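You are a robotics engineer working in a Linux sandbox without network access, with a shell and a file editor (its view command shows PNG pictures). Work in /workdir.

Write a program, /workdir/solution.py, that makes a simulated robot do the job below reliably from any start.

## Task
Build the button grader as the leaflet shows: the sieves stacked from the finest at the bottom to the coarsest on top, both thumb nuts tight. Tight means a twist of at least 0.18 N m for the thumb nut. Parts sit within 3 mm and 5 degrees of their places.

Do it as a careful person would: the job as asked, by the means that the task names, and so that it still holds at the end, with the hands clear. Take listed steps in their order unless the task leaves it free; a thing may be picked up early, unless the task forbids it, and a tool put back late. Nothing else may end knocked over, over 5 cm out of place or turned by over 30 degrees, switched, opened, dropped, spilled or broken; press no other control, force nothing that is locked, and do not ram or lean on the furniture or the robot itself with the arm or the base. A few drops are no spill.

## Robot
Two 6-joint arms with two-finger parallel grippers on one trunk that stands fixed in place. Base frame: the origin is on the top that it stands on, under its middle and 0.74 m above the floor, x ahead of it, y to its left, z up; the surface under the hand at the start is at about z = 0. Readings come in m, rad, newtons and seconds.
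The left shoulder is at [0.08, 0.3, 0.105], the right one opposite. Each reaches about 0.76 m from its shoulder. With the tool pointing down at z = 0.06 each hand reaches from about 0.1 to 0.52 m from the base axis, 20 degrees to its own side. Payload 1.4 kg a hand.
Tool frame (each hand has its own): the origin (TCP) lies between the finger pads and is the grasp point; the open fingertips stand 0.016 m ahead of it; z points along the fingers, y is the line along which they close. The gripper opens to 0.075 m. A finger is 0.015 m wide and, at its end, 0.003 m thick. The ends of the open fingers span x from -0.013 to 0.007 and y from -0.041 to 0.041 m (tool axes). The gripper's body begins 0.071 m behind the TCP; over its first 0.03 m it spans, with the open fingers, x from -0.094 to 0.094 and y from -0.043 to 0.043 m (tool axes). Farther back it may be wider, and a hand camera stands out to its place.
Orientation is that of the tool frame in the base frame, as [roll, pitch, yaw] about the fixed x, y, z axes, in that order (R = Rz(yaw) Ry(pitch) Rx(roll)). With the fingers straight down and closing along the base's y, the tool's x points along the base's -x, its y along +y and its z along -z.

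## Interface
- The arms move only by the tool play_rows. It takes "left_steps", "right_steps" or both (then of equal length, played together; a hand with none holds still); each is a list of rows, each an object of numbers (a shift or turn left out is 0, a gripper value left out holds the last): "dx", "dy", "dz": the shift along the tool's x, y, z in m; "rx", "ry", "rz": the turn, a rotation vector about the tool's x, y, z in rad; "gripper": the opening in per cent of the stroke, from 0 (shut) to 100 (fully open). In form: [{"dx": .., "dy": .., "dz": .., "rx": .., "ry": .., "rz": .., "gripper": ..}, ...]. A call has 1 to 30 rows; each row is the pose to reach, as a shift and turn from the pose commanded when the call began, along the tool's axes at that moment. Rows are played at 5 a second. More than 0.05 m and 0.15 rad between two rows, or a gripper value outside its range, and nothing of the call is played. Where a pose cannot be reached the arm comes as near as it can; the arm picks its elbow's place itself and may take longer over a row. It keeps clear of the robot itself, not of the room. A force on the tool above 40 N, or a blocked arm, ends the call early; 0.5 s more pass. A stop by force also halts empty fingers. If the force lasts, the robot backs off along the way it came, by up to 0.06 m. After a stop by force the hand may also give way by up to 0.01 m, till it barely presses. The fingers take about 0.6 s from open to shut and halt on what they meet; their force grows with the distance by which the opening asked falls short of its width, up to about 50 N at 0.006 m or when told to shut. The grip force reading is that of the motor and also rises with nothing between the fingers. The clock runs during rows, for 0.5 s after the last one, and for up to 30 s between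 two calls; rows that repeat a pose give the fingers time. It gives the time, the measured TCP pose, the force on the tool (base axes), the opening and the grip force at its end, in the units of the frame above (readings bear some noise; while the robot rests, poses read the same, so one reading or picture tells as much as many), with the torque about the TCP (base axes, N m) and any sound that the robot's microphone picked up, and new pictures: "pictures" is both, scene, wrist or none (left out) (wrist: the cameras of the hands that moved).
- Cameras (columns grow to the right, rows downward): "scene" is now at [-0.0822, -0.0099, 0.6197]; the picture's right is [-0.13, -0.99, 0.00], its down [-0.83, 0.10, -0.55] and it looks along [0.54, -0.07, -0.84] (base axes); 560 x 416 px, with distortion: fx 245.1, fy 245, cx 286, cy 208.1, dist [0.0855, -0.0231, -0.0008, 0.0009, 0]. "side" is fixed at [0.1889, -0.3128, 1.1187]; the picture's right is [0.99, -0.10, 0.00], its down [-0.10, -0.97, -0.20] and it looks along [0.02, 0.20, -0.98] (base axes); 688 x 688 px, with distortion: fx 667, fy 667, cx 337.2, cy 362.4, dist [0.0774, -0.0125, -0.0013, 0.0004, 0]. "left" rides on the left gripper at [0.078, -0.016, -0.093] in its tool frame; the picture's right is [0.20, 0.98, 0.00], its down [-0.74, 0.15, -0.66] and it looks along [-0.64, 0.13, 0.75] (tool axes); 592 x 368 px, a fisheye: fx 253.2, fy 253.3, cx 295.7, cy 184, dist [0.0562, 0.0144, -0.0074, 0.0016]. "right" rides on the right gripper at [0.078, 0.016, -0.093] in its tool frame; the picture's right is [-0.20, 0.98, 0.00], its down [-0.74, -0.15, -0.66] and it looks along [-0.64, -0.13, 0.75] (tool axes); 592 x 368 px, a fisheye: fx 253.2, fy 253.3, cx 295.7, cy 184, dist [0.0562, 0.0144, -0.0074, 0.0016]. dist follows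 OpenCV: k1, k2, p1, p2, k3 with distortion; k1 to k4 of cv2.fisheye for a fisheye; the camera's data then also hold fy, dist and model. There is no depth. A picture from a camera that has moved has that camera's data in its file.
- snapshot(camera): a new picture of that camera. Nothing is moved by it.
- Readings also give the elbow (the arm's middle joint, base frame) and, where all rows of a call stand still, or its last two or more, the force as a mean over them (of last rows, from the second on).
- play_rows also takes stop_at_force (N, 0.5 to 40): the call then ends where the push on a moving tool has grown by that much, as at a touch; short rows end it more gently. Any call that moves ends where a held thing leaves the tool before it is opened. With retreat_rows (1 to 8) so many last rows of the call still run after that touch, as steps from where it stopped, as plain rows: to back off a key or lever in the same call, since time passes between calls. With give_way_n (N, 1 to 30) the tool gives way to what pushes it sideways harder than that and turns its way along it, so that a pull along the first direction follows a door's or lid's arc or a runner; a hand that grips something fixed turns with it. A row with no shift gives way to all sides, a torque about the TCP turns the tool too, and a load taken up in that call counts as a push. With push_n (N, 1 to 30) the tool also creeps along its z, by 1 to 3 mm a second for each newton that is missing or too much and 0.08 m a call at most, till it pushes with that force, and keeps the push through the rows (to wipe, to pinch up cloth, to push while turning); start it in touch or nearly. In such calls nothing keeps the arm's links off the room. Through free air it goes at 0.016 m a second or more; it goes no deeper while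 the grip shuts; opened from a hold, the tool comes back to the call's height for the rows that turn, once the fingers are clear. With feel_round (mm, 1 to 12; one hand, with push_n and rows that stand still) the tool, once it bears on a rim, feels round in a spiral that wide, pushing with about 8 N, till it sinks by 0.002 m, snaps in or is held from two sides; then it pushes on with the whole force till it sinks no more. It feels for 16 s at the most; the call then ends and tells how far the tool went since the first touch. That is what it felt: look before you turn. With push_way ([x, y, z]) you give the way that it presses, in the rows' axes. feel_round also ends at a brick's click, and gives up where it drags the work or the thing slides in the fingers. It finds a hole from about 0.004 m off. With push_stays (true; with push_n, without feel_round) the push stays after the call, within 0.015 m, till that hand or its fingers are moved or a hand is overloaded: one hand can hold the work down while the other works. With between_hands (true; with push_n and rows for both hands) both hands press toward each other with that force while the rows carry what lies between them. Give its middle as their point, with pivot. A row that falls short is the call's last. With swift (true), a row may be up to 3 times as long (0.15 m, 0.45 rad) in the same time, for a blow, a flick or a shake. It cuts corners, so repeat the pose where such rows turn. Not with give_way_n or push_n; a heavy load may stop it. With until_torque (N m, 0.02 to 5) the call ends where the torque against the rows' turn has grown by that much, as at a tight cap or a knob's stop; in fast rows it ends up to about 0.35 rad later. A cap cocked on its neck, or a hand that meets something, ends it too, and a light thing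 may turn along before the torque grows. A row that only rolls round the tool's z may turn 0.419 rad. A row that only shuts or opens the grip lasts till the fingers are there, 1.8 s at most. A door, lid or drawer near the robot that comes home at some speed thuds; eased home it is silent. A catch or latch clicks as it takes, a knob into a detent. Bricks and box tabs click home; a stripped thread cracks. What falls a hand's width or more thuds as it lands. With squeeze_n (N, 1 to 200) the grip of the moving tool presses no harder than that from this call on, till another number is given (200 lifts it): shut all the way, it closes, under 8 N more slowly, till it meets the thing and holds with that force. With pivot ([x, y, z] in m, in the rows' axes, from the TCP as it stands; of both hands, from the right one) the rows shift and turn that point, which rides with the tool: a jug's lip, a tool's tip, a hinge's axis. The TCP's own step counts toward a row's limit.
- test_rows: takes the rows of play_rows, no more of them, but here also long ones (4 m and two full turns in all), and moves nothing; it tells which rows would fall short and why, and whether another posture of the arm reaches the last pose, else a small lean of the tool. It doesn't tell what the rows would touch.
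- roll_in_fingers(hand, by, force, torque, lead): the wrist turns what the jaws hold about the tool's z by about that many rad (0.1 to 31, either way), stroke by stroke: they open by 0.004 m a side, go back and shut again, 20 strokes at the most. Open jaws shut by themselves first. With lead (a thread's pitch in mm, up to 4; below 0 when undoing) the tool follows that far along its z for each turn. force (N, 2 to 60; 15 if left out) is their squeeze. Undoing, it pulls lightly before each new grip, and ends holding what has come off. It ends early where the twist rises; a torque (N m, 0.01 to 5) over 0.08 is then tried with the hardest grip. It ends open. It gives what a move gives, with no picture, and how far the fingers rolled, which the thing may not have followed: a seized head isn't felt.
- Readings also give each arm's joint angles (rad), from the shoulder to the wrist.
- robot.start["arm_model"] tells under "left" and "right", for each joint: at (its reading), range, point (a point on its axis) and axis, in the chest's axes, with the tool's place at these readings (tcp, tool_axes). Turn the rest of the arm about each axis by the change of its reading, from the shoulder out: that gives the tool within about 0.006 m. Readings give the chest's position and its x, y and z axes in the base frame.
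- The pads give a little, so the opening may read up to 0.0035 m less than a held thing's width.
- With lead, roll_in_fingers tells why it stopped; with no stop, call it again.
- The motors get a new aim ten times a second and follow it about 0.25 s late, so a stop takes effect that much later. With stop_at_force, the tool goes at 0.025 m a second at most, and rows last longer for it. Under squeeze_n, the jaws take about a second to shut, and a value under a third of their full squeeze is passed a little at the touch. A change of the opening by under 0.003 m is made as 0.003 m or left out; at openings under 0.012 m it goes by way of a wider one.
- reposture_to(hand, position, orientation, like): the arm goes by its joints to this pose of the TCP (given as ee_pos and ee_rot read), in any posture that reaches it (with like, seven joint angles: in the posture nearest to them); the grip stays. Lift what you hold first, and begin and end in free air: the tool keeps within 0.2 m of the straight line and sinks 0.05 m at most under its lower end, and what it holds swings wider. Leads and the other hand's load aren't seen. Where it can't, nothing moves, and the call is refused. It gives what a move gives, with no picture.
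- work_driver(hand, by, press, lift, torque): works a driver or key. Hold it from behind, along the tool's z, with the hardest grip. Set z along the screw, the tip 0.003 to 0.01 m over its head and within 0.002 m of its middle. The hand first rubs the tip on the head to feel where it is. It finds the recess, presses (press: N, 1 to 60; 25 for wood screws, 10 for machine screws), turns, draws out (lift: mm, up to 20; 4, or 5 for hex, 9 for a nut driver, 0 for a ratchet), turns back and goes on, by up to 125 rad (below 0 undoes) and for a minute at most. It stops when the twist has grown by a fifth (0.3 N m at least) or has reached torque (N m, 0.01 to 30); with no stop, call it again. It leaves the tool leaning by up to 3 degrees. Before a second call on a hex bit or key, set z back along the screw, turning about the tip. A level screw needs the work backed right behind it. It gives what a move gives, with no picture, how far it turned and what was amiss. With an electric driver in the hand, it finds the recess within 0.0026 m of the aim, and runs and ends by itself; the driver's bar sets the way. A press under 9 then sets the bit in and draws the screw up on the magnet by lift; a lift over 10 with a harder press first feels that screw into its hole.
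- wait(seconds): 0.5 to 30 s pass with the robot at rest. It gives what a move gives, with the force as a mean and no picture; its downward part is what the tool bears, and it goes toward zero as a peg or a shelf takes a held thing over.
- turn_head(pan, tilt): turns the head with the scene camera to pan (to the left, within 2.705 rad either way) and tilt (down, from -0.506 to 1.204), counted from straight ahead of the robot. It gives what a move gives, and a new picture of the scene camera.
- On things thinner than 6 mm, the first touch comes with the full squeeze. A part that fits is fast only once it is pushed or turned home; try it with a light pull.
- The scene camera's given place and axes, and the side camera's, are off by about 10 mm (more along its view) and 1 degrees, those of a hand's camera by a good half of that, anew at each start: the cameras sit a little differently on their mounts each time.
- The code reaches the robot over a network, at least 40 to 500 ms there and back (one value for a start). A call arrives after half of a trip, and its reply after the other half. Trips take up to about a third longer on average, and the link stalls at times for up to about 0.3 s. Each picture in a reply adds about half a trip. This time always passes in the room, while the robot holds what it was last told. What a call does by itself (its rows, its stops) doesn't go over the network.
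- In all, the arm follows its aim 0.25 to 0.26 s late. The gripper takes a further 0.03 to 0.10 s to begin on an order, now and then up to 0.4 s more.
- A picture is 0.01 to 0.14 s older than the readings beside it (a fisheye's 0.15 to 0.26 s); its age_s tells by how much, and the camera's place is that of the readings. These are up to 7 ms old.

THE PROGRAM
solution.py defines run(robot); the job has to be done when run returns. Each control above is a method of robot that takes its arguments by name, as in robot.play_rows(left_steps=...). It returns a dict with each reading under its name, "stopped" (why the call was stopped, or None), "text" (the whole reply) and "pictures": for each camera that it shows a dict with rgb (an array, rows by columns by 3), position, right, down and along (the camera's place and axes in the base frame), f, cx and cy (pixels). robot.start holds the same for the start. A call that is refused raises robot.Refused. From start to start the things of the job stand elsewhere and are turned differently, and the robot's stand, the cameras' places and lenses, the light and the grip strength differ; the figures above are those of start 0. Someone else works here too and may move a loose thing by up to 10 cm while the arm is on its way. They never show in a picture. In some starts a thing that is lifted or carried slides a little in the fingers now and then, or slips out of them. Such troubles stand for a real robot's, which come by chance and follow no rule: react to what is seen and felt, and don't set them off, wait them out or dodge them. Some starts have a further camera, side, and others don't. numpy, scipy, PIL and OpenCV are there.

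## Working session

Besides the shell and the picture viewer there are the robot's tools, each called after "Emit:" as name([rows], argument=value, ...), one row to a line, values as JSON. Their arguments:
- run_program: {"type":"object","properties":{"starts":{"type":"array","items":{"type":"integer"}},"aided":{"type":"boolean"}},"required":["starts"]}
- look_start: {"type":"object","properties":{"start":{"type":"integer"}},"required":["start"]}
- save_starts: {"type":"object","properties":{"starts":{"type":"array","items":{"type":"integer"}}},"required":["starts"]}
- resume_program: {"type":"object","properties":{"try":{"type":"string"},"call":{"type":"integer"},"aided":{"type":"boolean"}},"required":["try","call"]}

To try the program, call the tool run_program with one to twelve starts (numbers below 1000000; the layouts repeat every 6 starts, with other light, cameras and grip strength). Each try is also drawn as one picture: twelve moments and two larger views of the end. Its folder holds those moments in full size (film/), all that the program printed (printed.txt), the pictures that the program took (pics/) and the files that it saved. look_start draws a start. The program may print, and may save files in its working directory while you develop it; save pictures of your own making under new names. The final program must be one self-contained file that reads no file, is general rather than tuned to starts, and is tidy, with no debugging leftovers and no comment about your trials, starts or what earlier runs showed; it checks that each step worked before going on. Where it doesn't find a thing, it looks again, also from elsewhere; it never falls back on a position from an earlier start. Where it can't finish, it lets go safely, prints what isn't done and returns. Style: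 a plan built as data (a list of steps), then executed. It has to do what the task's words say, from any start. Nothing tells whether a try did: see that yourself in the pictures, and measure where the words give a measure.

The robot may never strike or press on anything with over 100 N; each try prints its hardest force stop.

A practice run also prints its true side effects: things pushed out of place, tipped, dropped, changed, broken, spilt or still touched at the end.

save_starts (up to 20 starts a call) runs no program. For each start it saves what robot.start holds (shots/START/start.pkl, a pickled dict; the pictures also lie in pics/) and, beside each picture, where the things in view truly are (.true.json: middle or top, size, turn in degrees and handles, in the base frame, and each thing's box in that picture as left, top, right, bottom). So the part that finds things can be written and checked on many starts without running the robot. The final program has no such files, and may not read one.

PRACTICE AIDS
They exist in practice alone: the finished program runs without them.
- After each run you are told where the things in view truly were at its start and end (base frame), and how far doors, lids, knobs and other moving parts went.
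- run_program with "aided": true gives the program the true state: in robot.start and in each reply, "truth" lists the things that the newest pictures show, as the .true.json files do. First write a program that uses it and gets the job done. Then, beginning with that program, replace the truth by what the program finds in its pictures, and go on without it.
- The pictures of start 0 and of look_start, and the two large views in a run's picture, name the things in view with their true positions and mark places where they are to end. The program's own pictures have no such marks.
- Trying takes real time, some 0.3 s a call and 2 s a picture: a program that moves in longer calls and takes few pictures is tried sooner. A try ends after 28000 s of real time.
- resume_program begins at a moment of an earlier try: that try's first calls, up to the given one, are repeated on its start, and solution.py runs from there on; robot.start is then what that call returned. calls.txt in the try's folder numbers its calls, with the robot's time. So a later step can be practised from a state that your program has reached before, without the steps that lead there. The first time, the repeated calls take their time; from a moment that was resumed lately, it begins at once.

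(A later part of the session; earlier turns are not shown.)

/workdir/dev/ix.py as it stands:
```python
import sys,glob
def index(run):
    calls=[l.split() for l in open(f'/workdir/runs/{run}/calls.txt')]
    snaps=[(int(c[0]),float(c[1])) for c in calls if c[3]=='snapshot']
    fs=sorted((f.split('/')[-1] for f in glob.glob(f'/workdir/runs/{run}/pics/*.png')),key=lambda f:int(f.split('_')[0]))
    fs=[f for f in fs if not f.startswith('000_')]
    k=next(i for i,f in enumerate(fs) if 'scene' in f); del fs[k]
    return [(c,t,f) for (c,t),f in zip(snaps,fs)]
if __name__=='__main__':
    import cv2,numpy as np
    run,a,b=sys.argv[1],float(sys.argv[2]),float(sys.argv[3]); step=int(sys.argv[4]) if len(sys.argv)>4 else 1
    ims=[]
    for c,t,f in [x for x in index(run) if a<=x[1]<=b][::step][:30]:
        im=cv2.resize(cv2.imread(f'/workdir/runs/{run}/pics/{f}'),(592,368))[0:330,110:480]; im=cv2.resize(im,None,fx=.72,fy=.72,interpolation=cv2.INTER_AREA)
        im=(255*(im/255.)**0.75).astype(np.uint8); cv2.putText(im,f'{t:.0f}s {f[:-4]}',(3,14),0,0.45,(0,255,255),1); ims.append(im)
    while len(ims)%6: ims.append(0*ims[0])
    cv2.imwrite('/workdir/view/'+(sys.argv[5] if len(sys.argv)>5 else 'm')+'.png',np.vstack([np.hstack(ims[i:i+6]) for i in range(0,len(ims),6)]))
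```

Emit:
run_program(starts=[70,71,72,73,74,75,400002,511003,622004,733005,844006,955007])

```text
start 70: the program ran to its end; ended at 1918 s after 1008 calls; force stops 0; side effects: none; picture: runs/037_start70/film.png
truly, at the start (base frame, m): grader base middle [0.327, 0.084, 0.118], turned -82.0 degrees; catch pan middle [0.145, 0.019, 0.013], turned -97.0 degrees; sieve middle [0.418, 0.41, 0.015], turned -117.0 degrees; sieve middle [0.171, -0.245, 0.015], turned -90.0 degrees; sieve middle [0.281, 0.279, 0.015], turned -88.0 degrees; sieve middle [0.49, -0.094, 0.015], turned -74.0 degrees; sieve middle [0.199, 0.406, 0.015], turned -82.0 degrees; sieve middle [0.418, 0.28, 0.015], turned -72.0 degrees; grader lid middle [0.427, -0.231, 0.014], turned -98.0 degrees; clamp bar middle [0.453, 0.088, 0.007], turned -92.0 degrees; rubber washer middle [0.361, 0.558, 0.005], turned -116.0 degrees; rubber washer middle [0.325, -0.284, 0.005], turned -111.0 degrees; thumb nut middle [0.263, 0.511, 0.009], turned -121.0 degrees; thumb nut middle [0.245, -0.355, 0.009], turned -121.0 degrees; leaflet middle [0.615, 0.366, 0.133], turned -94.0 degrees
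truly, at the end (base frame, m): grader base middle [0.327, 0.084, 0.118], turned -82.0 degrees; catch pan middle [0.326, 0.085, 0.022], turned -70.0 degrees; sieve middle [0.326, 0.084, 0.044], turned 150.0 degrees; sieve middle [0.326, 0.084, 0.068], turned -25.0 degrees; sieve middle [0.327, 0.085, 0.092], turned -80.0 degrees; sieve middle [0.327, 0.085, 0.116], turned -36.0 degrees; sieve middle [0.328, 0.085, 0.14], turned 167.0 degrees; sieve middle [0.328, 0.085, 0.164], turned -94.0 degrees; grader lid middle [0.328, 0.085, 0.187], turned -61.0 degrees; clamp bar middle [0.326, 0.084, 0.209], turned -82.0 degrees; rubber washer middle [0.314, 0.169, 0.221], turned 131.0 degrees; rubber washer middle [0.338, -0.001, 0.221], turned -21.0 degrees; thumb nut middle [0.315, 0.169, 0.235], turned -177.0 degrees; thumb nut middle [0.339, -0.001, 0.235], turned -28.0 degrees; leaflet middle [0.615, 0.366, 0.133], turned -94.0 degrees
truly, parts that move: light switch rocker turns from -7 (shut) to 7 (open) degrees: 7 at the start, 7 to 7 on the way, 7 at the end
Trying to start the left nut: the left arm was stopped: stopped in row 8 (left hand): the held thing left the tool; the commanded pose is now the measured one.
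The grader is built.

start 71: the program ran to its end; ended at 1826 s after 1002 calls; force stops 0; side effects: none; picture: runs/037_start71/film.png
truly, at the start (base frame, m): grader base middle [0.282, -0.072, 0.118], turned -91.0 degrees; catch pan middle [0.248, -0.253, 0.013], turned -96.0 degrees; sieve middle [0.368, 0.26, 0.015], turned -117.0 degrees; sieve middle [0.212, -0.4, 0.015], turned -100.0 degrees; sieve middle [0.228, 0.121, 0.015], turned -87.0 degrees; sieve middle [0.426, -0.24, 0.015], turned -75.0 degrees; sieve middle [0.224, 0.295, 0.015], turned -91.0 degrees; sieve middle [0.368, 0.13, 0.015], turned -72.0 degrees; grader lid middle [0.398, -0.384, 0.014], turned -72.0 degrees; clamp bar middle [0.398, -0.06, 0.007], turned -90.0 degrees; rubber washer middle [0.345, 0.406, 0.005], turned -60.0 degrees; rubber washer middle [0.394, -0.494, 0.005], turned -129.0 degrees; thumb nut middle [0.28, 0.383, 0.009], turned -71.0 degrees; thumb nut middle [0.315, -0.502, 0.009], turned -75.0 degrees; leaflet middle [0.548, 0.197, 0.133], turned -90.0 degrees
truly, at the end (base frame, m): grader base middle [0.281, -0.072, 0.118], turned -91.0 degrees; catch pan middle [0.281, -0.072, 0.022], turned -115.0 degrees; sieve middle [0.281, -0.072, 0.044], turned -148.0 degrees; sieve middle [0.281, -0.072, 0.068], turned 0.0 degrees; sieve middle [0.281, -0.072, 0.092], turned -86.0 degrees; sieve middle [0.28, -0.072, 0.116], turned -48.0 degrees; sieve middle [0.281, -0.072, 0.14], turned -166.0 degrees; sieve middle [0.281, -0.072, 0.164], turned -100.0 degrees; grader lid middle [0.281, -0.071, 0.187], turned -15.0 degrees; clamp bar middle [0.281, -0.072, 0.209], turned -91.0 degrees; rubber washer middle [0.282, 0.014, 0.221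], turned -151.0 degrees; rubber washer middle [0.28, -0.158, 0.221], turned -28.0 degrees; thumb nut middle [0.283, 0.014, 0.235], turned -133.0 degrees; thumb nut middle [0.28, -0.158, 0.235], turned 10.0 degrees; leaflet middle [0.548, 0.197, 0.133], turned -90.0 degrees
truly, parts that move: light switch rocker turns from -7 (shut) to 7 (open) degrees: 7 at the start, 7 to 7 on the way, 7 at the end
The grader is built.

start 72: the program ran to its end; ended at 1874 s after 933 calls; force stops 0; side effects: none; picture: runs/037_start72/film.png
truly, at the start (base frame, m): grader base middle [0.27, -0.057, 0.118], turned -90.0 degrees; catch pan middle [0.182, -0.241, 0.013], turned -84.0 degrees; sieve middle [0.368, 0.26, 0.015], turned -117.0 degrees; sieve middle [0.212, -0.414, 0.015], turned -89.0 degrees; sieve middle [0.233, 0.13, 0.015], turned -99.0 degrees; sieve middle [0.381, -0.248, 0.015], turned -93.0 degrees; sieve middle [0.214, 0.289, 0.015], turned -74.0 degrees; sieve middle [0.368, 0.13, 0.015], turned -72.0 degrees; grader lid middle [0.383, -0.391, 0.014], turned -82.0 degrees; clamp bar middle [0.41, -0.058, 0.007], turned -95.0 degrees; rubber washer middle [0.391, 0.391, 0.005], turned -82.0 degrees; rubber washer middle [0.48, -0.417, 0.005], turned -75.0 degrees; thumb nut middle [0.273, 0.393, 0.009], turned -114.0 degrees; thumb nut middle [0.231, -0.505, 0.009], turned -110.0 degrees; leaflet middle [0.569, 0.242, 0.133], turned -88.0 degrees
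truly, at the end (base frame, m): grader base middle [0.27, -0.057, 0.118], turned -89.0 degrees; catch pan middle [0.269, -0.056, 0.022], turned -27.0 degrees; sieve middle [0.268, -0.056, 0.044], turned -172.0 degrees; sieve middle [0.268, -0.056, 0.068], turned 16.0 degrees; sieve middle [0.269, -0.057, 0.092], turned -127.0 degrees; sieve middle [0.268, -0.057, 0.116], turned -49.0 degrees; sieve middle [0.268, -0.056, 0.14], turned -148.0 degrees; sieve middle [0.268, -0.056, 0.164], turned -116.0 degrees; grader lid middle [0.268, -0.056, 0.187], turned -22.0 degrees; clamp bar middle [0.269, -0.056, 0.21], turned -90.0 degrees; rubber washer middle [0.268, 0.029, 0.221], turned -175.0 degrees; rubber washer middle [0.27, -0.143, 0.221], turned 13.0 degrees; thumb nut middle [0.269, 0.029, 0.235], turned 158.0 degrees; thumb nut middle [0.271, -0.143, 0.235], turned -21.0 degrees; leaflet middle [0.569, 0.242, 0.133], turned -88.0 degrees
truly, parts that move: light switch rocker turns from -7 (shut) to 7 (open) degrees: 7 at the start, 7 to 7 on the way, 7 at the end
Trying to stack the yellow sieve: the yellow sieve is no longer where it was.
The grader is built.

start 73: the program ran to its end; ended at 2181 s after 1130 calls; force stops 0; side effects: none; picture: runs/037_start73/film.png
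truly, at the start (base frame, m): grader base middle [0.246, -0.065, 0.118], turned -96.0 degrees; catch pan middle [0.212, -0.249, 0.013], turned -85.0 degrees; sieve middle [0.369, 0.258, 0.015], turned -111.0 degrees; sieve middle [0.223, -0.397, 0.015], turned -115.0 degrees; sieve middle [0.206, 0.129, 0.015], turned -90.0 degrees; sieve middle [0.407, -0.262, 0.015], turned -88.0 degrees; sieve middle [0.216, 0.269, 0.015], turned -89.0 degrees; sieve middle [0.368, 0.13, 0.015], turned -72.0 degrees; grader lid middle [0.366, -0.397, 0.014], turned -89.0 degrees; clamp bar middle [0.409, -0.083, 0.007], turned -96.0 degrees; rubber washer middle [0.369, 0.392, 0.005], turned -63.0 degrees; rubber washer middle [0.317, -0.476, 0.005], turned -95.0 degrees; thumb nut middle [0.28, 0.367, 0.009], turned -84.0 degrees; thumb nut middle [0.195, -0.517, 0.009], turned -121.0 degrees; leaflet middle [0.554, 0.213, 0.133], turned -90.0 degrees
truly, at the end (base frame, m): grader base middle [0.206, -0.089, 0.118], turned -117.0 degrees; catch pan middle [0.206, -0.088, 0.022], turned -66.0 degrees; sieve middle [0.205, -0.088, 0.044], turned -169.0 degrees; sieve middle [0.205, -0.087, 0.068], turned -26.0 degrees; sieve middle [0.205, -0.086, 0.092], turned -131.0 degrees; sieve middle [0.205, -0.086, 0.116], turned -74.0 degrees; sieve middle [0.205, -0.086, 0.14], turned -177.0 degrees; sieve middle [0.205, -0.086, 0.164], turned -114.0 degrees; grader lid middle [0.205, -0.086, 0.187], turned -44.0 degrees; clamp bar middle [0.205, -0.089, 0.21], turned -117.0 degrees; rubber washer middle [0.244, -0.012, 0.222], turned -180.0 degrees; rubber washer middle [0.166, -0.165, 0.222], turned -27.0 degrees; thumb nut middle [0.244, -0.012, 0.243], turned 142.0 degrees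; thumb nut middle [0.203, -0.172, 0.018], turned -38.0 degrees; leaflet middle [0.554, 0.213, 0.133], turned -90.0 degrees
truly, parts that move: light switch rocker turns from -7 (shut) to 7 (open) degrees: 7 at the start, 7 to 7 on the way, 7 at the end
Trying to start the right nut: the right nut does not sit on its thread.
Trying to start the right nut: the right nut is no longer seen in the fingers.
Trying to start the right nut: the right nut does not catch its thread.
Trying to start the right nut: the right nut does not catch its thread.
Trying to start the right nut: the right nut does not catch its thread.
Trying to start the right nut: the fingers missed the right nut.
Trying to start the right nut: the right nut does not sit on its thread.
Not done: start the right nut; tighten the left nut; tighten the right nut; take the hands clear.

start 74: the program ran to its end; ended at 2231 s after 956 calls; force stops 0; side effects: none; picture: runs/037_start74/film.png
truly, at the start (base frame, m): grader base middle [0.281, -0.058, 0.118], turned -89.0 degrees; catch pan middle [0.191, -0.259, 0.013], turned -67.0 degrees; sieve middle [0.368, 0.26, 0.015], turned -117.0 degrees; sieve middle [0.21, -0.407, 0.015], turned -95.0 degrees; sieve middle [0.217, 0.121, 0.015], turned -95.0 degrees; sieve middle [0.413, -0.253, 0.015], turned -77.0 degrees; sieve middle [0.18, 0.249, 0.015], turned -80.0 degrees; sieve middle [0.368, 0.13, 0.015], turned -72.0 degrees; grader lid middle [0.394, -0.392, 0.014], turned -94.0 degrees; clamp bar middle [0.446, -0.055, 0.007], turned -77.0 degrees; rubber washer middle [0.346, 0.388, 0.005], turned -84.0 degrees; rubber washer middle [0.492, -0.457, 0.005], turned -102.0 degrees; thumb nut middle [0.248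, 0.367, 0.009], turned -75.0 degrees; thumb nut middle [0.304, -0.5, 0.009], turned -120.0 degrees; leaflet middle [0.576, 0.311, 0.133], turned -90.0 degrees
truly, at the end (base frame, m): grader base middle [0.279, -0.058, 0.118], turned -89.0 degrees; catch pan middle [0.279, -0.057, 0.022], turned -9.0 degrees; sieve middle [0.278, -0.057, 0.044], turned -160.0 degrees; sieve middle [0.278, -0.057, 0.068], turned 22.0 degrees; sieve middle [0.278, -0.057, 0.092], turned -95.0 degrees; sieve middle [0.279, -0.057, 0.116], turned -34.0 degrees; sieve middle [0.279, -0.057, 0.14], turned -139.0 degrees; sieve middle [0.28, -0.057, 0.164], turned -99.0 degrees; grader lid middle [0.28, -0.057, 0.187], turned -34.0 degrees; clamp bar middle [0.279, -0.059, 0.209], turned -89.0 degrees; rubber washer middle [0.278, 0.027, 0.221], turned 178.0 degrees; rubber washer middle [0.281, -0.143, 0.221], turned -31.0 degrees; thumb nut middle [0.278, 0.028, 0.235], turned -165.0 degrees; thumb nut middle [0.281, -0.144, 0.235], turned -33.0 degrees; leaflet middle [0.576, 0.311, 0.133], turned -90.0 degrees
truly, parts that move: light switch rocker turns from -7 (shut) to 7 (open) degrees: 7 at the start, 7 to 7 on the way, 7 at the end
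The grader is built.

start 75: the program ran to its end; ended at 1922 s after 1016 calls; force stops 0; side effects: none; picture: runs/037_start75/film.png
truly, at the start (base frame, m): grader base middle [0.235, -0.069, 0.118], turned -93.0 degrees; catch pan middle [0.207, -0.255, 0.013], turned -96.0 degrees; sieve middle [0.368, 0.26, 0.015], turned -117.0 degrees; sieve middle [0.21, -0.388, 0.015], turned -101.0 degrees; sieve middle [0.233, 0.13, 0.015], turned -99.0 degrees; sieve middle [0.505, -0.119, 0.015], turned -107.0 degrees; sieve middle [0.219, 0.296, 0.015], turned -76.0 degrees; sieve middle [0.373, 0.131, 0.015], turned -76.0 degrees; grader lid middle [0.37, -0.364, 0.014], turned -63.0 degrees; clamp bar middle [0.383, -0.15, 0.007], turned -91.0 degrees; rubber washer middle [0.383, 0.36, 0.005], turned -91.0 degrees; rubber washer middle [0.523, -0.388, 0.005], turned -124.0 degrees; thumb nut middle [0.326, 0.399, 0.009], turned -83.0 degrees; thumb nut middle [0.2, -0.483, 0.009], turned -76.0 degrees; leaflet middle [0.556, 0.263, 0.133], turned -90.0 degrees
truly, at the end (base frame, m): grader base middle [0.235, -0.069, 0.118], turned -93.0 degrees; catch pan middle [0.234, -0.07, 0.022], turned -56.0 degrees; sieve middle [0.234, -0.07, 0.044], turned -164.0 degrees; sieve middle [0.234, -0.07, 0.068], turned 10.0 degrees; sieve middle [0.233, -0.069, 0.092], turned -100.0 degrees; sieve middle [0.234, -0.07, 0.116], turned -85.0 degrees; sieve middle [0.233, -0.069, 0.14], turned -156.0 degrees; sieve middle [0.233, -0.069, 0.164], turned -105.0 degrees; grader lid middle [0.233, -0.07, 0.187], turned 6.0 degrees; clamp bar middle [0.234, -0.069, 0.209], turned -93.0 degrees; rubber washer middle [0.239, 0.017, 0.221],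 turned -174.0 degrees; rubber washer middle [0.23, -0.155, 0.221], turned -40.0 degrees; thumb nut middle [0.239, 0.017, 0.235], turned -151.0 degrees; thumb nut middle [0.23, -0.155, 0.235], turned 48.0 degrees; leaflet middle [0.556, 0.263, 0.133], turned -90.0 degrees
truly, parts that move: light switch rocker turns from -7 (shut) to 7 (open) degrees: 7 at the start, 7 to 7 on the way, 7 at the end
Trying to stack the yellow sieve: the yellow sieve is no longer where it was.
The grader is built.

start 400002: the program ran to its end; ended at 2004 s after 936 calls; force stops 0; side effects: none; picture: runs/037_start400002/film.png
truly, at the start (base frame, m): grader base middle [0.27, -0.057, 0.118], turned -90.0 degrees; catch pan middle [0.182, -0.241, 0.013], turned -84.0 degrees; sieve middle [0.368, 0.26, 0.015], turned -117.0 degrees; sieve middle [0.212, -0.414, 0.015], turned -89.0 degrees; sieve middle [0.233, 0.13, 0.015], turned -99.0 degrees; sieve middle [0.381, -0.248, 0.015], turned -93.0 degrees; sieve middle [0.214, 0.289, 0.015], turned -74.0 degrees; sieve middle [0.368, 0.13, 0.015], turned -72.0 degrees; grader lid middle [0.383, -0.391, 0.014], turned -82.0 degrees; clamp bar middle [0.41, -0.058, 0.007], turned -95.0 degrees; rubber washer middle [0.391, 0.391, 0.005], turned -82.0 degrees; rubber washer middle [0.48, -0.417, 0.005], turned -75.0 degrees; thumb nut middle [0.273, 0.393, 0.009], turned -114.0 degrees; thumb nut middle [0.231, -0.505, 0.009], turned -110.0 degrees; leaflet middle [0.569, 0.242, 0.133], turned -88.0 degrees
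truly, at the end (base frame, m): grader base middle [0.27, -0.056, 0.118], turned -89.0 degrees; catch pan middle [0.27, -0.056, 0.022], turned -25.0 degrees; sieve middle [0.27, -0.056, 0.044], turned -158.0 degrees; sieve middle [0.269, -0.056, 0.068], turned 15.0 degrees; sieve middle [0.269, -0.056, 0.092], turned -127.0 degrees; sieve middle [0.269, -0.056, 0.116], turned -48.0 degrees; sieve middle [0.268, -0.056, 0.14], turned -147.0 degrees; sieve middle [0.268, -0.057, 0.164], turned -97.0 degrees; grader lid middle [0.269, -0.057, 0.187], turned -21.0 degrees; clamp bar middle [0.269, -0.057, 0.21], turned -89.0 degrees; rubber washer middle [0.267, 0.029, 0.221], turned -177.0 degrees; rubber washer middle [0.271, -0.143, 0.221], turned 10.0 degrees; thumb nut middle [0.268, 0.03, 0.235], turned 93.0 degrees; thumb nut middle [0.272, -0.142, 0.235], turned -18.0 degrees; leaflet middle [0.569, 0.242, 0.133], turned -88.0 degrees
truly, parts that move: light switch rocker turns from -7 (shut) to 7 (open) degrees: 7 at the start, 7 to 7 on the way, 7 at the end
The grader is built.

start 511003: the program ran to its end; ended at 1743 s after 882 calls; force stops 0; side effects: none; picture: runs/037_start511003/film.png
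truly, at the start (base frame, m): grader base middle [0.246, -0.065, 0.118], turned -96.0 degrees; catch pan middle [0.212, -0.249, 0.013], turned -85.0 degrees; sieve middle [0.369, 0.258, 0.015], turned -111.0 degrees; sieve middle [0.223, -0.397, 0.015], turned -115.0 degrees; sieve middle [0.206, 0.129, 0.015], turned -90.0 degrees; sieve middle [0.407, -0.262, 0.015], turned -88.0 degrees; sieve middle [0.216, 0.269, 0.015], turned -89.0 degrees; sieve middle [0.368, 0.13, 0.015], turned -72.0 degrees; grader lid middle [0.366, -0.397, 0.014], turned -89.0 degrees; clamp bar middle [0.409, -0.083, 0.007], turned -96.0 degrees; rubber washer middle [0.369, 0.392, 0.005], turned -63.0 degrees; rubber washer middle [0.317, -0.476, 0.005], turned -95.0 degrees; thumb nut middle [0.28, 0.367, 0.009], turned -84.0 degrees; thumb nut middle [0.195, -0.517, 0.009], turned -121.0 degrees; leaflet middle [0.554, 0.213, 0.133], turned -90.0 degrees
truly, at the end (base frame, m): grader base middle [0.246, -0.065, 0.118], turned -96.0 degrees; catch pan middle [0.246, -0.065, 0.022], turned -46.0 degrees; sieve middle [0.246, -0.065, 0.044], turned -145.0 degrees; sieve middle [0.246, -0.065, 0.068], turned -5.0 degrees; sieve middle [0.245, -0.065, 0.092], turned -111.0 degrees; sieve middle [0.245, -0.065, 0.116], turned -51.0 degrees; sieve middle [0.246, -0.065, 0.14], turned -154.0 degrees; sieve middle [0.246, -0.065, 0.164], turned -93.0 degrees; grader lid middle [0.247, -0.065, 0.187], turned -23.0 degrees; clamp bar middle [0.246, -0.065, 0.21], turned -96.0 degrees; rubber washer middle [0.255, 0.021, 0.221], turned -159.0 degrees; rubber washer middle [0.238, -0.15, 0.221], turned -5.0 degrees; thumb nut middle [0.256, 0.02, 0.235], turned -147.0 degrees; thumb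 nut middle [0.237, -0.151, 0.235], turned -1.0 degrees; leaflet middle [0.554, 0.213, 0.133], turned -90.0 degrees
truly, parts that move: light switch rocker turns from -7 (shut) to 7 (open) degrees: 7 at the start, 7 to 7 on the way, 7 at the end
The grader is built.

start 622004: the program ran to its end; ended at 1828 s after 948 calls; force stops 0; side effects: none; picture: runs/037_start622004/film.png
truly, at the start (base frame, m): grader base middle [0.281, -0.058, 0.118], turned -89.0 degrees; catch pan middle [0.191, -0.259, 0.013], turned -67.0 degrees; sieve middle [0.368, 0.26, 0.015], turned -117.0 degrees; sieve middle [0.21, -0.407, 0.015], turned -95.0 degrees; sieve middle [0.217, 0.121, 0.015], turned -95.0 degrees; sieve middle [0.413, -0.253, 0.015], turned -77.0 degrees; sieve middle [0.18, 0.249, 0.015], turned -80.0 degrees; sieve middle [0.368, 0.13, 0.015], turned -72.0 degrees; grader lid middle [0.394, -0.392, 0.014], turned -94.0 degrees; clamp bar middle [0.446, -0.055, 0.007], turned -77.0 degrees; rubber washer middle [0.346, 0.388, 0.005], turned -84.0 degrees; rubber washer middle [0.492, -0.457, 0.005], turned -102.0 degrees; thumb nut middle [0.248, 0.367, 0.009], turned -75.0 degrees; thumb nut middle [0.304, -0.5, 0.009], turned -120.0 degrees; leaflet middle [0.576, 0.311, 0.133], turned -90.0 degrees
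truly, at the end (base frame, m): grader base middle [0.28, -0.057, 0.118], turned -89.0 degrees; catch pan middle [0.281, -0.057, 0.022], turned -9.0 degrees; sieve middle [0.28, -0.057, 0.044], turned -160.0 degrees; sieve middle [0.28, -0.056, 0.068], turned 24.0 degrees; sieve middle [0.28, -0.057, 0.092], turned -155.0 degrees; sieve middle [0.28, -0.057, 0.116], turned -32.0 degrees; sieve middle [0.28, -0.057, 0.14], turned -138.0 degrees; sieve middle [0.281, -0.057, 0.164], turned -98.0 degrees; grader lid middle [0.281, -0.057, 0.187], turned -34.0 degrees; clamp bar middle [0.28, -0.057, 0.209], turned -89.0 degrees; rubber washer middle [0.278, 0.028, 0.221], turned 179.0 degrees; rubber washer middle [0.282, -0.144, 0.221], turned -33.0 degrees; thumb nut middle [0.279, 0.029, 0.235], turned -156.0 degrees; thumb nut middle [0.282, -0.143, 0.235], turned -33.0 degrees; leaflet middle [0.576, 0.311, 0.133], turned -90.0 degrees
truly, parts that move: light switch rocker turns from -7 (shut) to 7 (open) degrees: 7 at the start, 7 to 7 on the way, 7 at the end
Trying to stack the white sieve: the white sieve is no longer where it was.
The grader is built.

start 733005: the program ran to its end; ended at 1693 s after 941 calls; force stops 0; side effects: none; picture: runs/037_start733005/film.png
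truly, at the start (base frame, m): grader base middle [0.235, -0.069, 0.118], turned -93.0 degrees; catch pan middle [0.207, -0.255, 0.013], turned -96.0 degrees; sieve middle [0.368, 0.26, 0.015], turned -117.0 degrees; sieve middle [0.21, -0.388, 0.015], turned -101.0 degrees; sieve middle [0.233, 0.13, 0.015], turned -99.0 degrees; sieve middle [0.505, -0.119, 0.015], turned -107.0 degrees; sieve middle [0.219, 0.296, 0.015], turned -76.0 degrees; sieve middle [0.373, 0.131, 0.015], turned -76.0 degrees; grader lid middle [0.37, -0.364, 0.014], turned -63.0 degrees; clamp bar middle [0.383, -0.15, 0.007], turned -91.0 degrees; rubber washer middle [0.383, 0.36, 0.005], turned -91.0 degrees; rubber washer middle [0.523, -0.388, 0.005], turned -124.0 degrees; thumb nut middle [0.326, 0.399, 0.009], turned -83.0 degrees; thumb nut middle [0.2, -0.483, 0.009], turned -76.0 degrees; leaflet middle [0.556, 0.263, 0.133], turned -90.0 degrees
truly, at the end (base frame, m): grader base middle [0.235, -0.069, 0.118], turned -93.0 degrees; catch pan middle [0.235, -0.068, 0.022], turned -54.0 degrees; sieve middle [0.234, -0.068, 0.044], turned -163.0 degrees; sieve middle [0.234, -0.068, 0.068], turned -4.0 degrees; sieve middle [0.234, -0.069, 0.092], turned -100.0 degrees; sieve middle [0.234, -0.069, 0.116], turned -85.0 degrees; sieve middle [0.234, -0.069, 0.14], turned -154.0 degrees; sieve middle [0.234, -0.069, 0.164], turned -110.0 degrees; grader lid middle [0.235, -0.069, 0.187], turned 7.0 degrees; clamp bar middle [0.235, -0.068, 0.209], turned -92.0 degrees; rubber washer middle [0.239, 0.017, 0.221], turned 174.0 degrees; rubber washer middle [0.232, -0.155, 0.221], turned -38.0 degrees; thumb nut middle [0.239, 0.017, 0.235], turned -149.0 degrees; thumb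 nut middle [0.231, -0.155, 0.235], turned 55.0 degrees; leaflet middle [0.556, 0.263, 0.133], turned -90.0 degrees
truly, parts that move: light switch rocker turns from -7 (shut) to 7 (open) degrees: 7 at the start, 7 to 7 on the way, 7 at the end
Trying to put the bar over the studs: the bar does not sit right.
The grader is built.

start 844006: the program ran to its end; ended at 1654 s after 897 calls; force stops 0; side effects: none; picture: runs/037_start844006/film.png
truly, at the start (base frame, m): grader base middle [0.327, 0.084, 0.118], turned -82.0 degrees; catch pan middle [0.145, 0.019, 0.013], turned -97.0 degrees; sieve middle [0.418, 0.41, 0.015], turned -117.0 degrees; sieve middle [0.171, -0.245, 0.015], turned -90.0 degrees; sieve middle [0.281, 0.279, 0.015], turned -88.0 degrees; sieve middle [0.49, -0.094, 0.015], turned -74.0 degrees; sieve middle [0.199, 0.406, 0.015], turned -82.0 degrees; sieve middle [0.418, 0.28, 0.015], turned -72.0 degrees; grader lid middle [0.427, -0.231, 0.014], turned -98.0 degrees; clamp bar middle [0.453, 0.088, 0.007], turned -92.0 degrees; rubber washer middle [0.361, 0.558, 0.005], turned -116.0 degrees; rubber washer middle [0.325, -0.284, 0.005], turned -111.0 degrees; thumb nut middle [0.263, 0.511, 0.009], turned -121.0 degrees; thumb nut middle [0.245, -0.355, 0.009], turned -121.0 degrees; leaflet middle [0.615, 0.366, 0.133], turned -94.0 degrees
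truly, at the end (base frame, m): grader base middle [0.327, 0.084, 0.118], turned -82.0 degrees; catch pan middle [0.327, 0.084, 0.022], turned -71.0 degrees; sieve middle [0.326, 0.084, 0.044], turned 149.0 degrees; sieve middle [0.326, 0.084, 0.068], turned -22.0 degrees; sieve middle [0.325, 0.085, 0.092], turned -81.0 degrees; sieve middle [0.325, 0.084, 0.116], turned -38.0 degrees; sieve middle [0.326, 0.084, 0.14], turned 166.0 degrees; sieve middle [0.326, 0.084, 0.164], turned -107.0 degrees; grader lid middle [0.327, 0.085, 0.187], turned -75.0 degrees; clamp bar middle [0.327, 0.085, 0.21], turned -83.0 degrees; rubber washer middle [0.315, 0.17, 0.221], turned 129.0 degrees; rubber washer middle [0.338, -0.001, 0.221], turned -25.0 degrees; thumb nut middle [0.316, 0.169, 0.235], turned -168.0 degrees; thumb nut middle [0.339, -0.001, 0.235], turned -19.0 degrees; leaflet middle [0.615, 0.366, 0.133], turned -94.0 degrees
truly, parts that move: light switch rocker turns from -7 (shut) to 7 (open) degrees: 7 at the start, 7 to 7 on the way, 7 at the end
The grader is built.

start 955007: the program ran to its end; ended at 2207 s after 1002 calls; force stops 0; side effects: none; picture: runs/037_start955007/film.png
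truly, at the start (base frame, m): grader base middle [0.282, -0.072, 0.118], turned -91.0 degrees; catch pan middle [0.248, -0.253, 0.013], turned -96.0 degrees; sieve middle [0.368, 0.26, 0.015], turned -117.0 degrees; sieve middle [0.212, -0.4, 0.015], turned -100.0 degrees; sieve middle [0.228, 0.121, 0.015], turned -87.0 degrees; sieve middle [0.426, -0.24, 0.015], turned -75.0 degrees; sieve middle [0.224, 0.295, 0.015], turned -91.0 degrees; sieve middle [0.368, 0.13, 0.015], turned -72.0 degrees; grader lid middle [0.398, -0.384, 0.014], turned -72.0 degrees; clamp bar middle [0.398, -0.06, 0.007], turned -90.0 degrees; rubber washer middle [0.345, 0.406, 0.005], turned -60.0 degrees; rubber washer middle [0.394, -0.494, 0.005], turned -129.0 degrees; thumb nut middle [0.28, 0.383, 0.009], turned -71.0 degrees; thumb nut middle [0.315, -0.502, 0.009], turned -75.0 degrees; leaflet middle [0.548, 0.197, 0.133], turned -90.0 degrees
truly, at the end (base frame, m): grader base middle [0.281, -0.072, 0.118], turned -91.0 degrees; catch pan middle [0.281, -0.073, 0.022], turned -114.0 degrees; sieve middle [0.281, -0.073, 0.044], turned -176.0 degrees; sieve middle [0.281, -0.072, 0.068], turned 1.0 degrees; sieve middle [0.281, -0.072, 0.092], turned -89.0 degrees; sieve middle [0.281, -0.072, 0.116], turned -50.0 degrees; sieve middle [0.28, -0.072, 0.14], turned -166.0 degrees; sieve middle [0.281, -0.072, 0.164], turned -99.0 degrees; grader lid middle [0.281, -0.072, 0.187], turned -14.0 degrees; clamp bar middle [0.281, -0.072, 0.209], turned -91.0 degrees; rubber washer middle [0.283, 0.013, 0.221], turned -152.0 degrees; rubber washer middle [0.28, -0.158, 0.221], turned -29.0 degrees; thumb nut middle [0.283, 0.014, 0.235], turned -132.0 degrees; thumb nut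 middle [0.28, -0.158, 0.235], turned 10.0 degrees; leaflet middle [0.548, 0.197, 0.133], turned -90.0 degrees
truly, parts that move: light switch rocker turns from -7 (shut) to 7 (open) degrees: 7 at the start, 7 to 7 on the way, 7 at the end
Trying to stack the yellow sieve: the yellow sieve does not sit right.
The grader is built.
```

```bash
cd /workdir && cmp solution.py dev/final_v3.py && python3 - <<'E'
import sys; sys.path.insert(0,'dev')
from ix import index
L=index('037_start73')
for c,t,f in L:
    if 950<t: print(c,int(t),f[:-4],end=' | ')
E
```

```text
551 954 605_right | 554 961 608_right | 558 973 612_left | 561 977 615_right | 562 980 616_left | 565 984 620_right | 566 985 621_left | 569 989 624_right | 570 991 625_left | 574 997 629_right | 575 998 630_left | 579 1004 634_right | 580 1006 635_left | 586 1022 641_right | 591 1036 647_left | 594 1041 650_right | 595 1043 651_left | 598 1048 654_right | 599 1049 655_left | 602 1054 658_right | 603 1056 659_left | 606 1060 662_right | 607 1062 663_left | 610 1066 666_right | 611 1068 667_left | 614 1074 670_right | 615 1076 671_left | 618 1082 674_right | 619 1084 675_left | 622 1090 678_right | 623 1092 679_left | 626 1096 683_right | 627 1098 684_left | 631 1104 688_right | 632 1106 689_left | 635 1111 692_right | 636 1112 693_left | 639 1117 696_right | 640 1118 697_left | 646 1137 703_right | 648 1140 705_right | 650 1144 707_right | 658 1166 716_right | 661 1169 719_right | 664 1173 722_right | 673 1186 731_right | 677 1197 735_right | 680 1207 738_left | 683 1212 741_right | 684 1213 742_left | 687 1218 746_right | 688 1220 747_left | 691 1225 750_right | 692 1227 751_left | 698 1244 757_right | 703 1260 762_left | 706 1264 765_right | 707 1266 766_left | 710 1271 769_right | 711 1273 770_left | 715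 1279 774_right | 716 1281 775_left | 720 1287 780_right | 721 1289 781_left | 725 1295 785_right | 726 1297 786_left | 732 1314 792_right | 737 1330 797_left | 740 1335 800_right | 741 1338 801_left | 744 1343 804_right | 745 1345 805_left | 748 1349 808_right | 749 1351 809_left | 755 1369 816_right | 760 1384 821_left | 763 1389 824_right | 764 1391 825_left | 768 1397 829_right | 769 1399 830_left | 775 1418 836_right | 786 1451 848_right | 789 1454 851_right | 792 1458 854_right | 801 1471 863_right | 805 1483 867_right | 808 1493 870_left | 811 1498 873_right | 812 1500 874_left | 816 1506 878_right | 817 1508 879_left | 821 1514 884_right | 822 1516 885_left | 826 1522 889_right | 827 1524 890_left | 830 1528 893_right | 831 1531 894_left | 834 1535 897_right | 835 1536 898_left | 839 1543 902_right | 840 1545 903_left | 846 1562 909_right | 848 1565 911_right | 853 1579 916_left | 856 1585 919_right | 857 1587 920_left | 860 1592 924_right | 861 1594 925_left | 864 1599 928_right | 865 1601 929_left | 869 1607 933_right | 870 1608 934_left | 874 1614 938_right | 875 1616 939_left | 881 1633 945_right | 886 1648 950_left | 889 1652 953_right | 890 1654 954_left | 894 1660 958_right | 895 1662 959_left | 901 1680 966_right | 907 1697 972_left | 910 1701 975_right | 911 1703 976_left | 914 1707 979_right | 915 1709 980_left | 918 1713 983_right | 919 1715 984_left | 925 1732 990_right | 936 1763 1001_right | 939 1767 1005_right | 942 1770 1008_right | 946 1776 1012_right | 950 1790 1016_right | 954 1802 1020_left | 957 1807 1023_right | 958 1810 1024_left | 961 1814 1027_right | 962 1817 1028_left | 965 1821 1031_right | 966 1823 1032_left | 972 1840 1038_right | 977 1855 1043_left | 980 1859 1047_right | 981 1861 1048_left | 985 1867 1052_right | 986 1868 1053_left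 | 989 1873 1056_right | 990 1875 1057_left | 996 1893 1063_right | 1001 1908 1068_left | 1004 1912 1071_right | 1005 1914 1072_left | 1008 1918 1075_right | 1009 1919 1076_left | 1015 1938 1082_right | 1020 1953 1087_left | 1023 1957 1091_right | 1024 1959 1092_left | 1028 1965 1096_right | 1029 1967 1097_left | 1032 1971 1100_right | 1033 1972 1101_left | 1039 1991 1107_right | 1049 2017 1117_right | 1052 2020 1120_right | 1055 2022 1123_right | 1066 2040 1134_right | 1069 2044 1137_right | 1072 2047 1140_right | 1080 2059 1148_right | 1084 2072 1153_right | 1087 2082 1156_left | 1090 2087 1159_right | 1091 2089 1160_left | 1094 2094 1163_right | 1095 2096 1164_left | 1098 2101 1167_right | 1099 2102 1168_left | 1105 2120 1174_right | 1110 2136 1179_left | 1113 2141 1182_right | 1114 2143 1183_left | 1118 2148 1187_right | 1119 2149 1188_left | 1125 2167 1194_right | 1128 2173 1197_right | 
```

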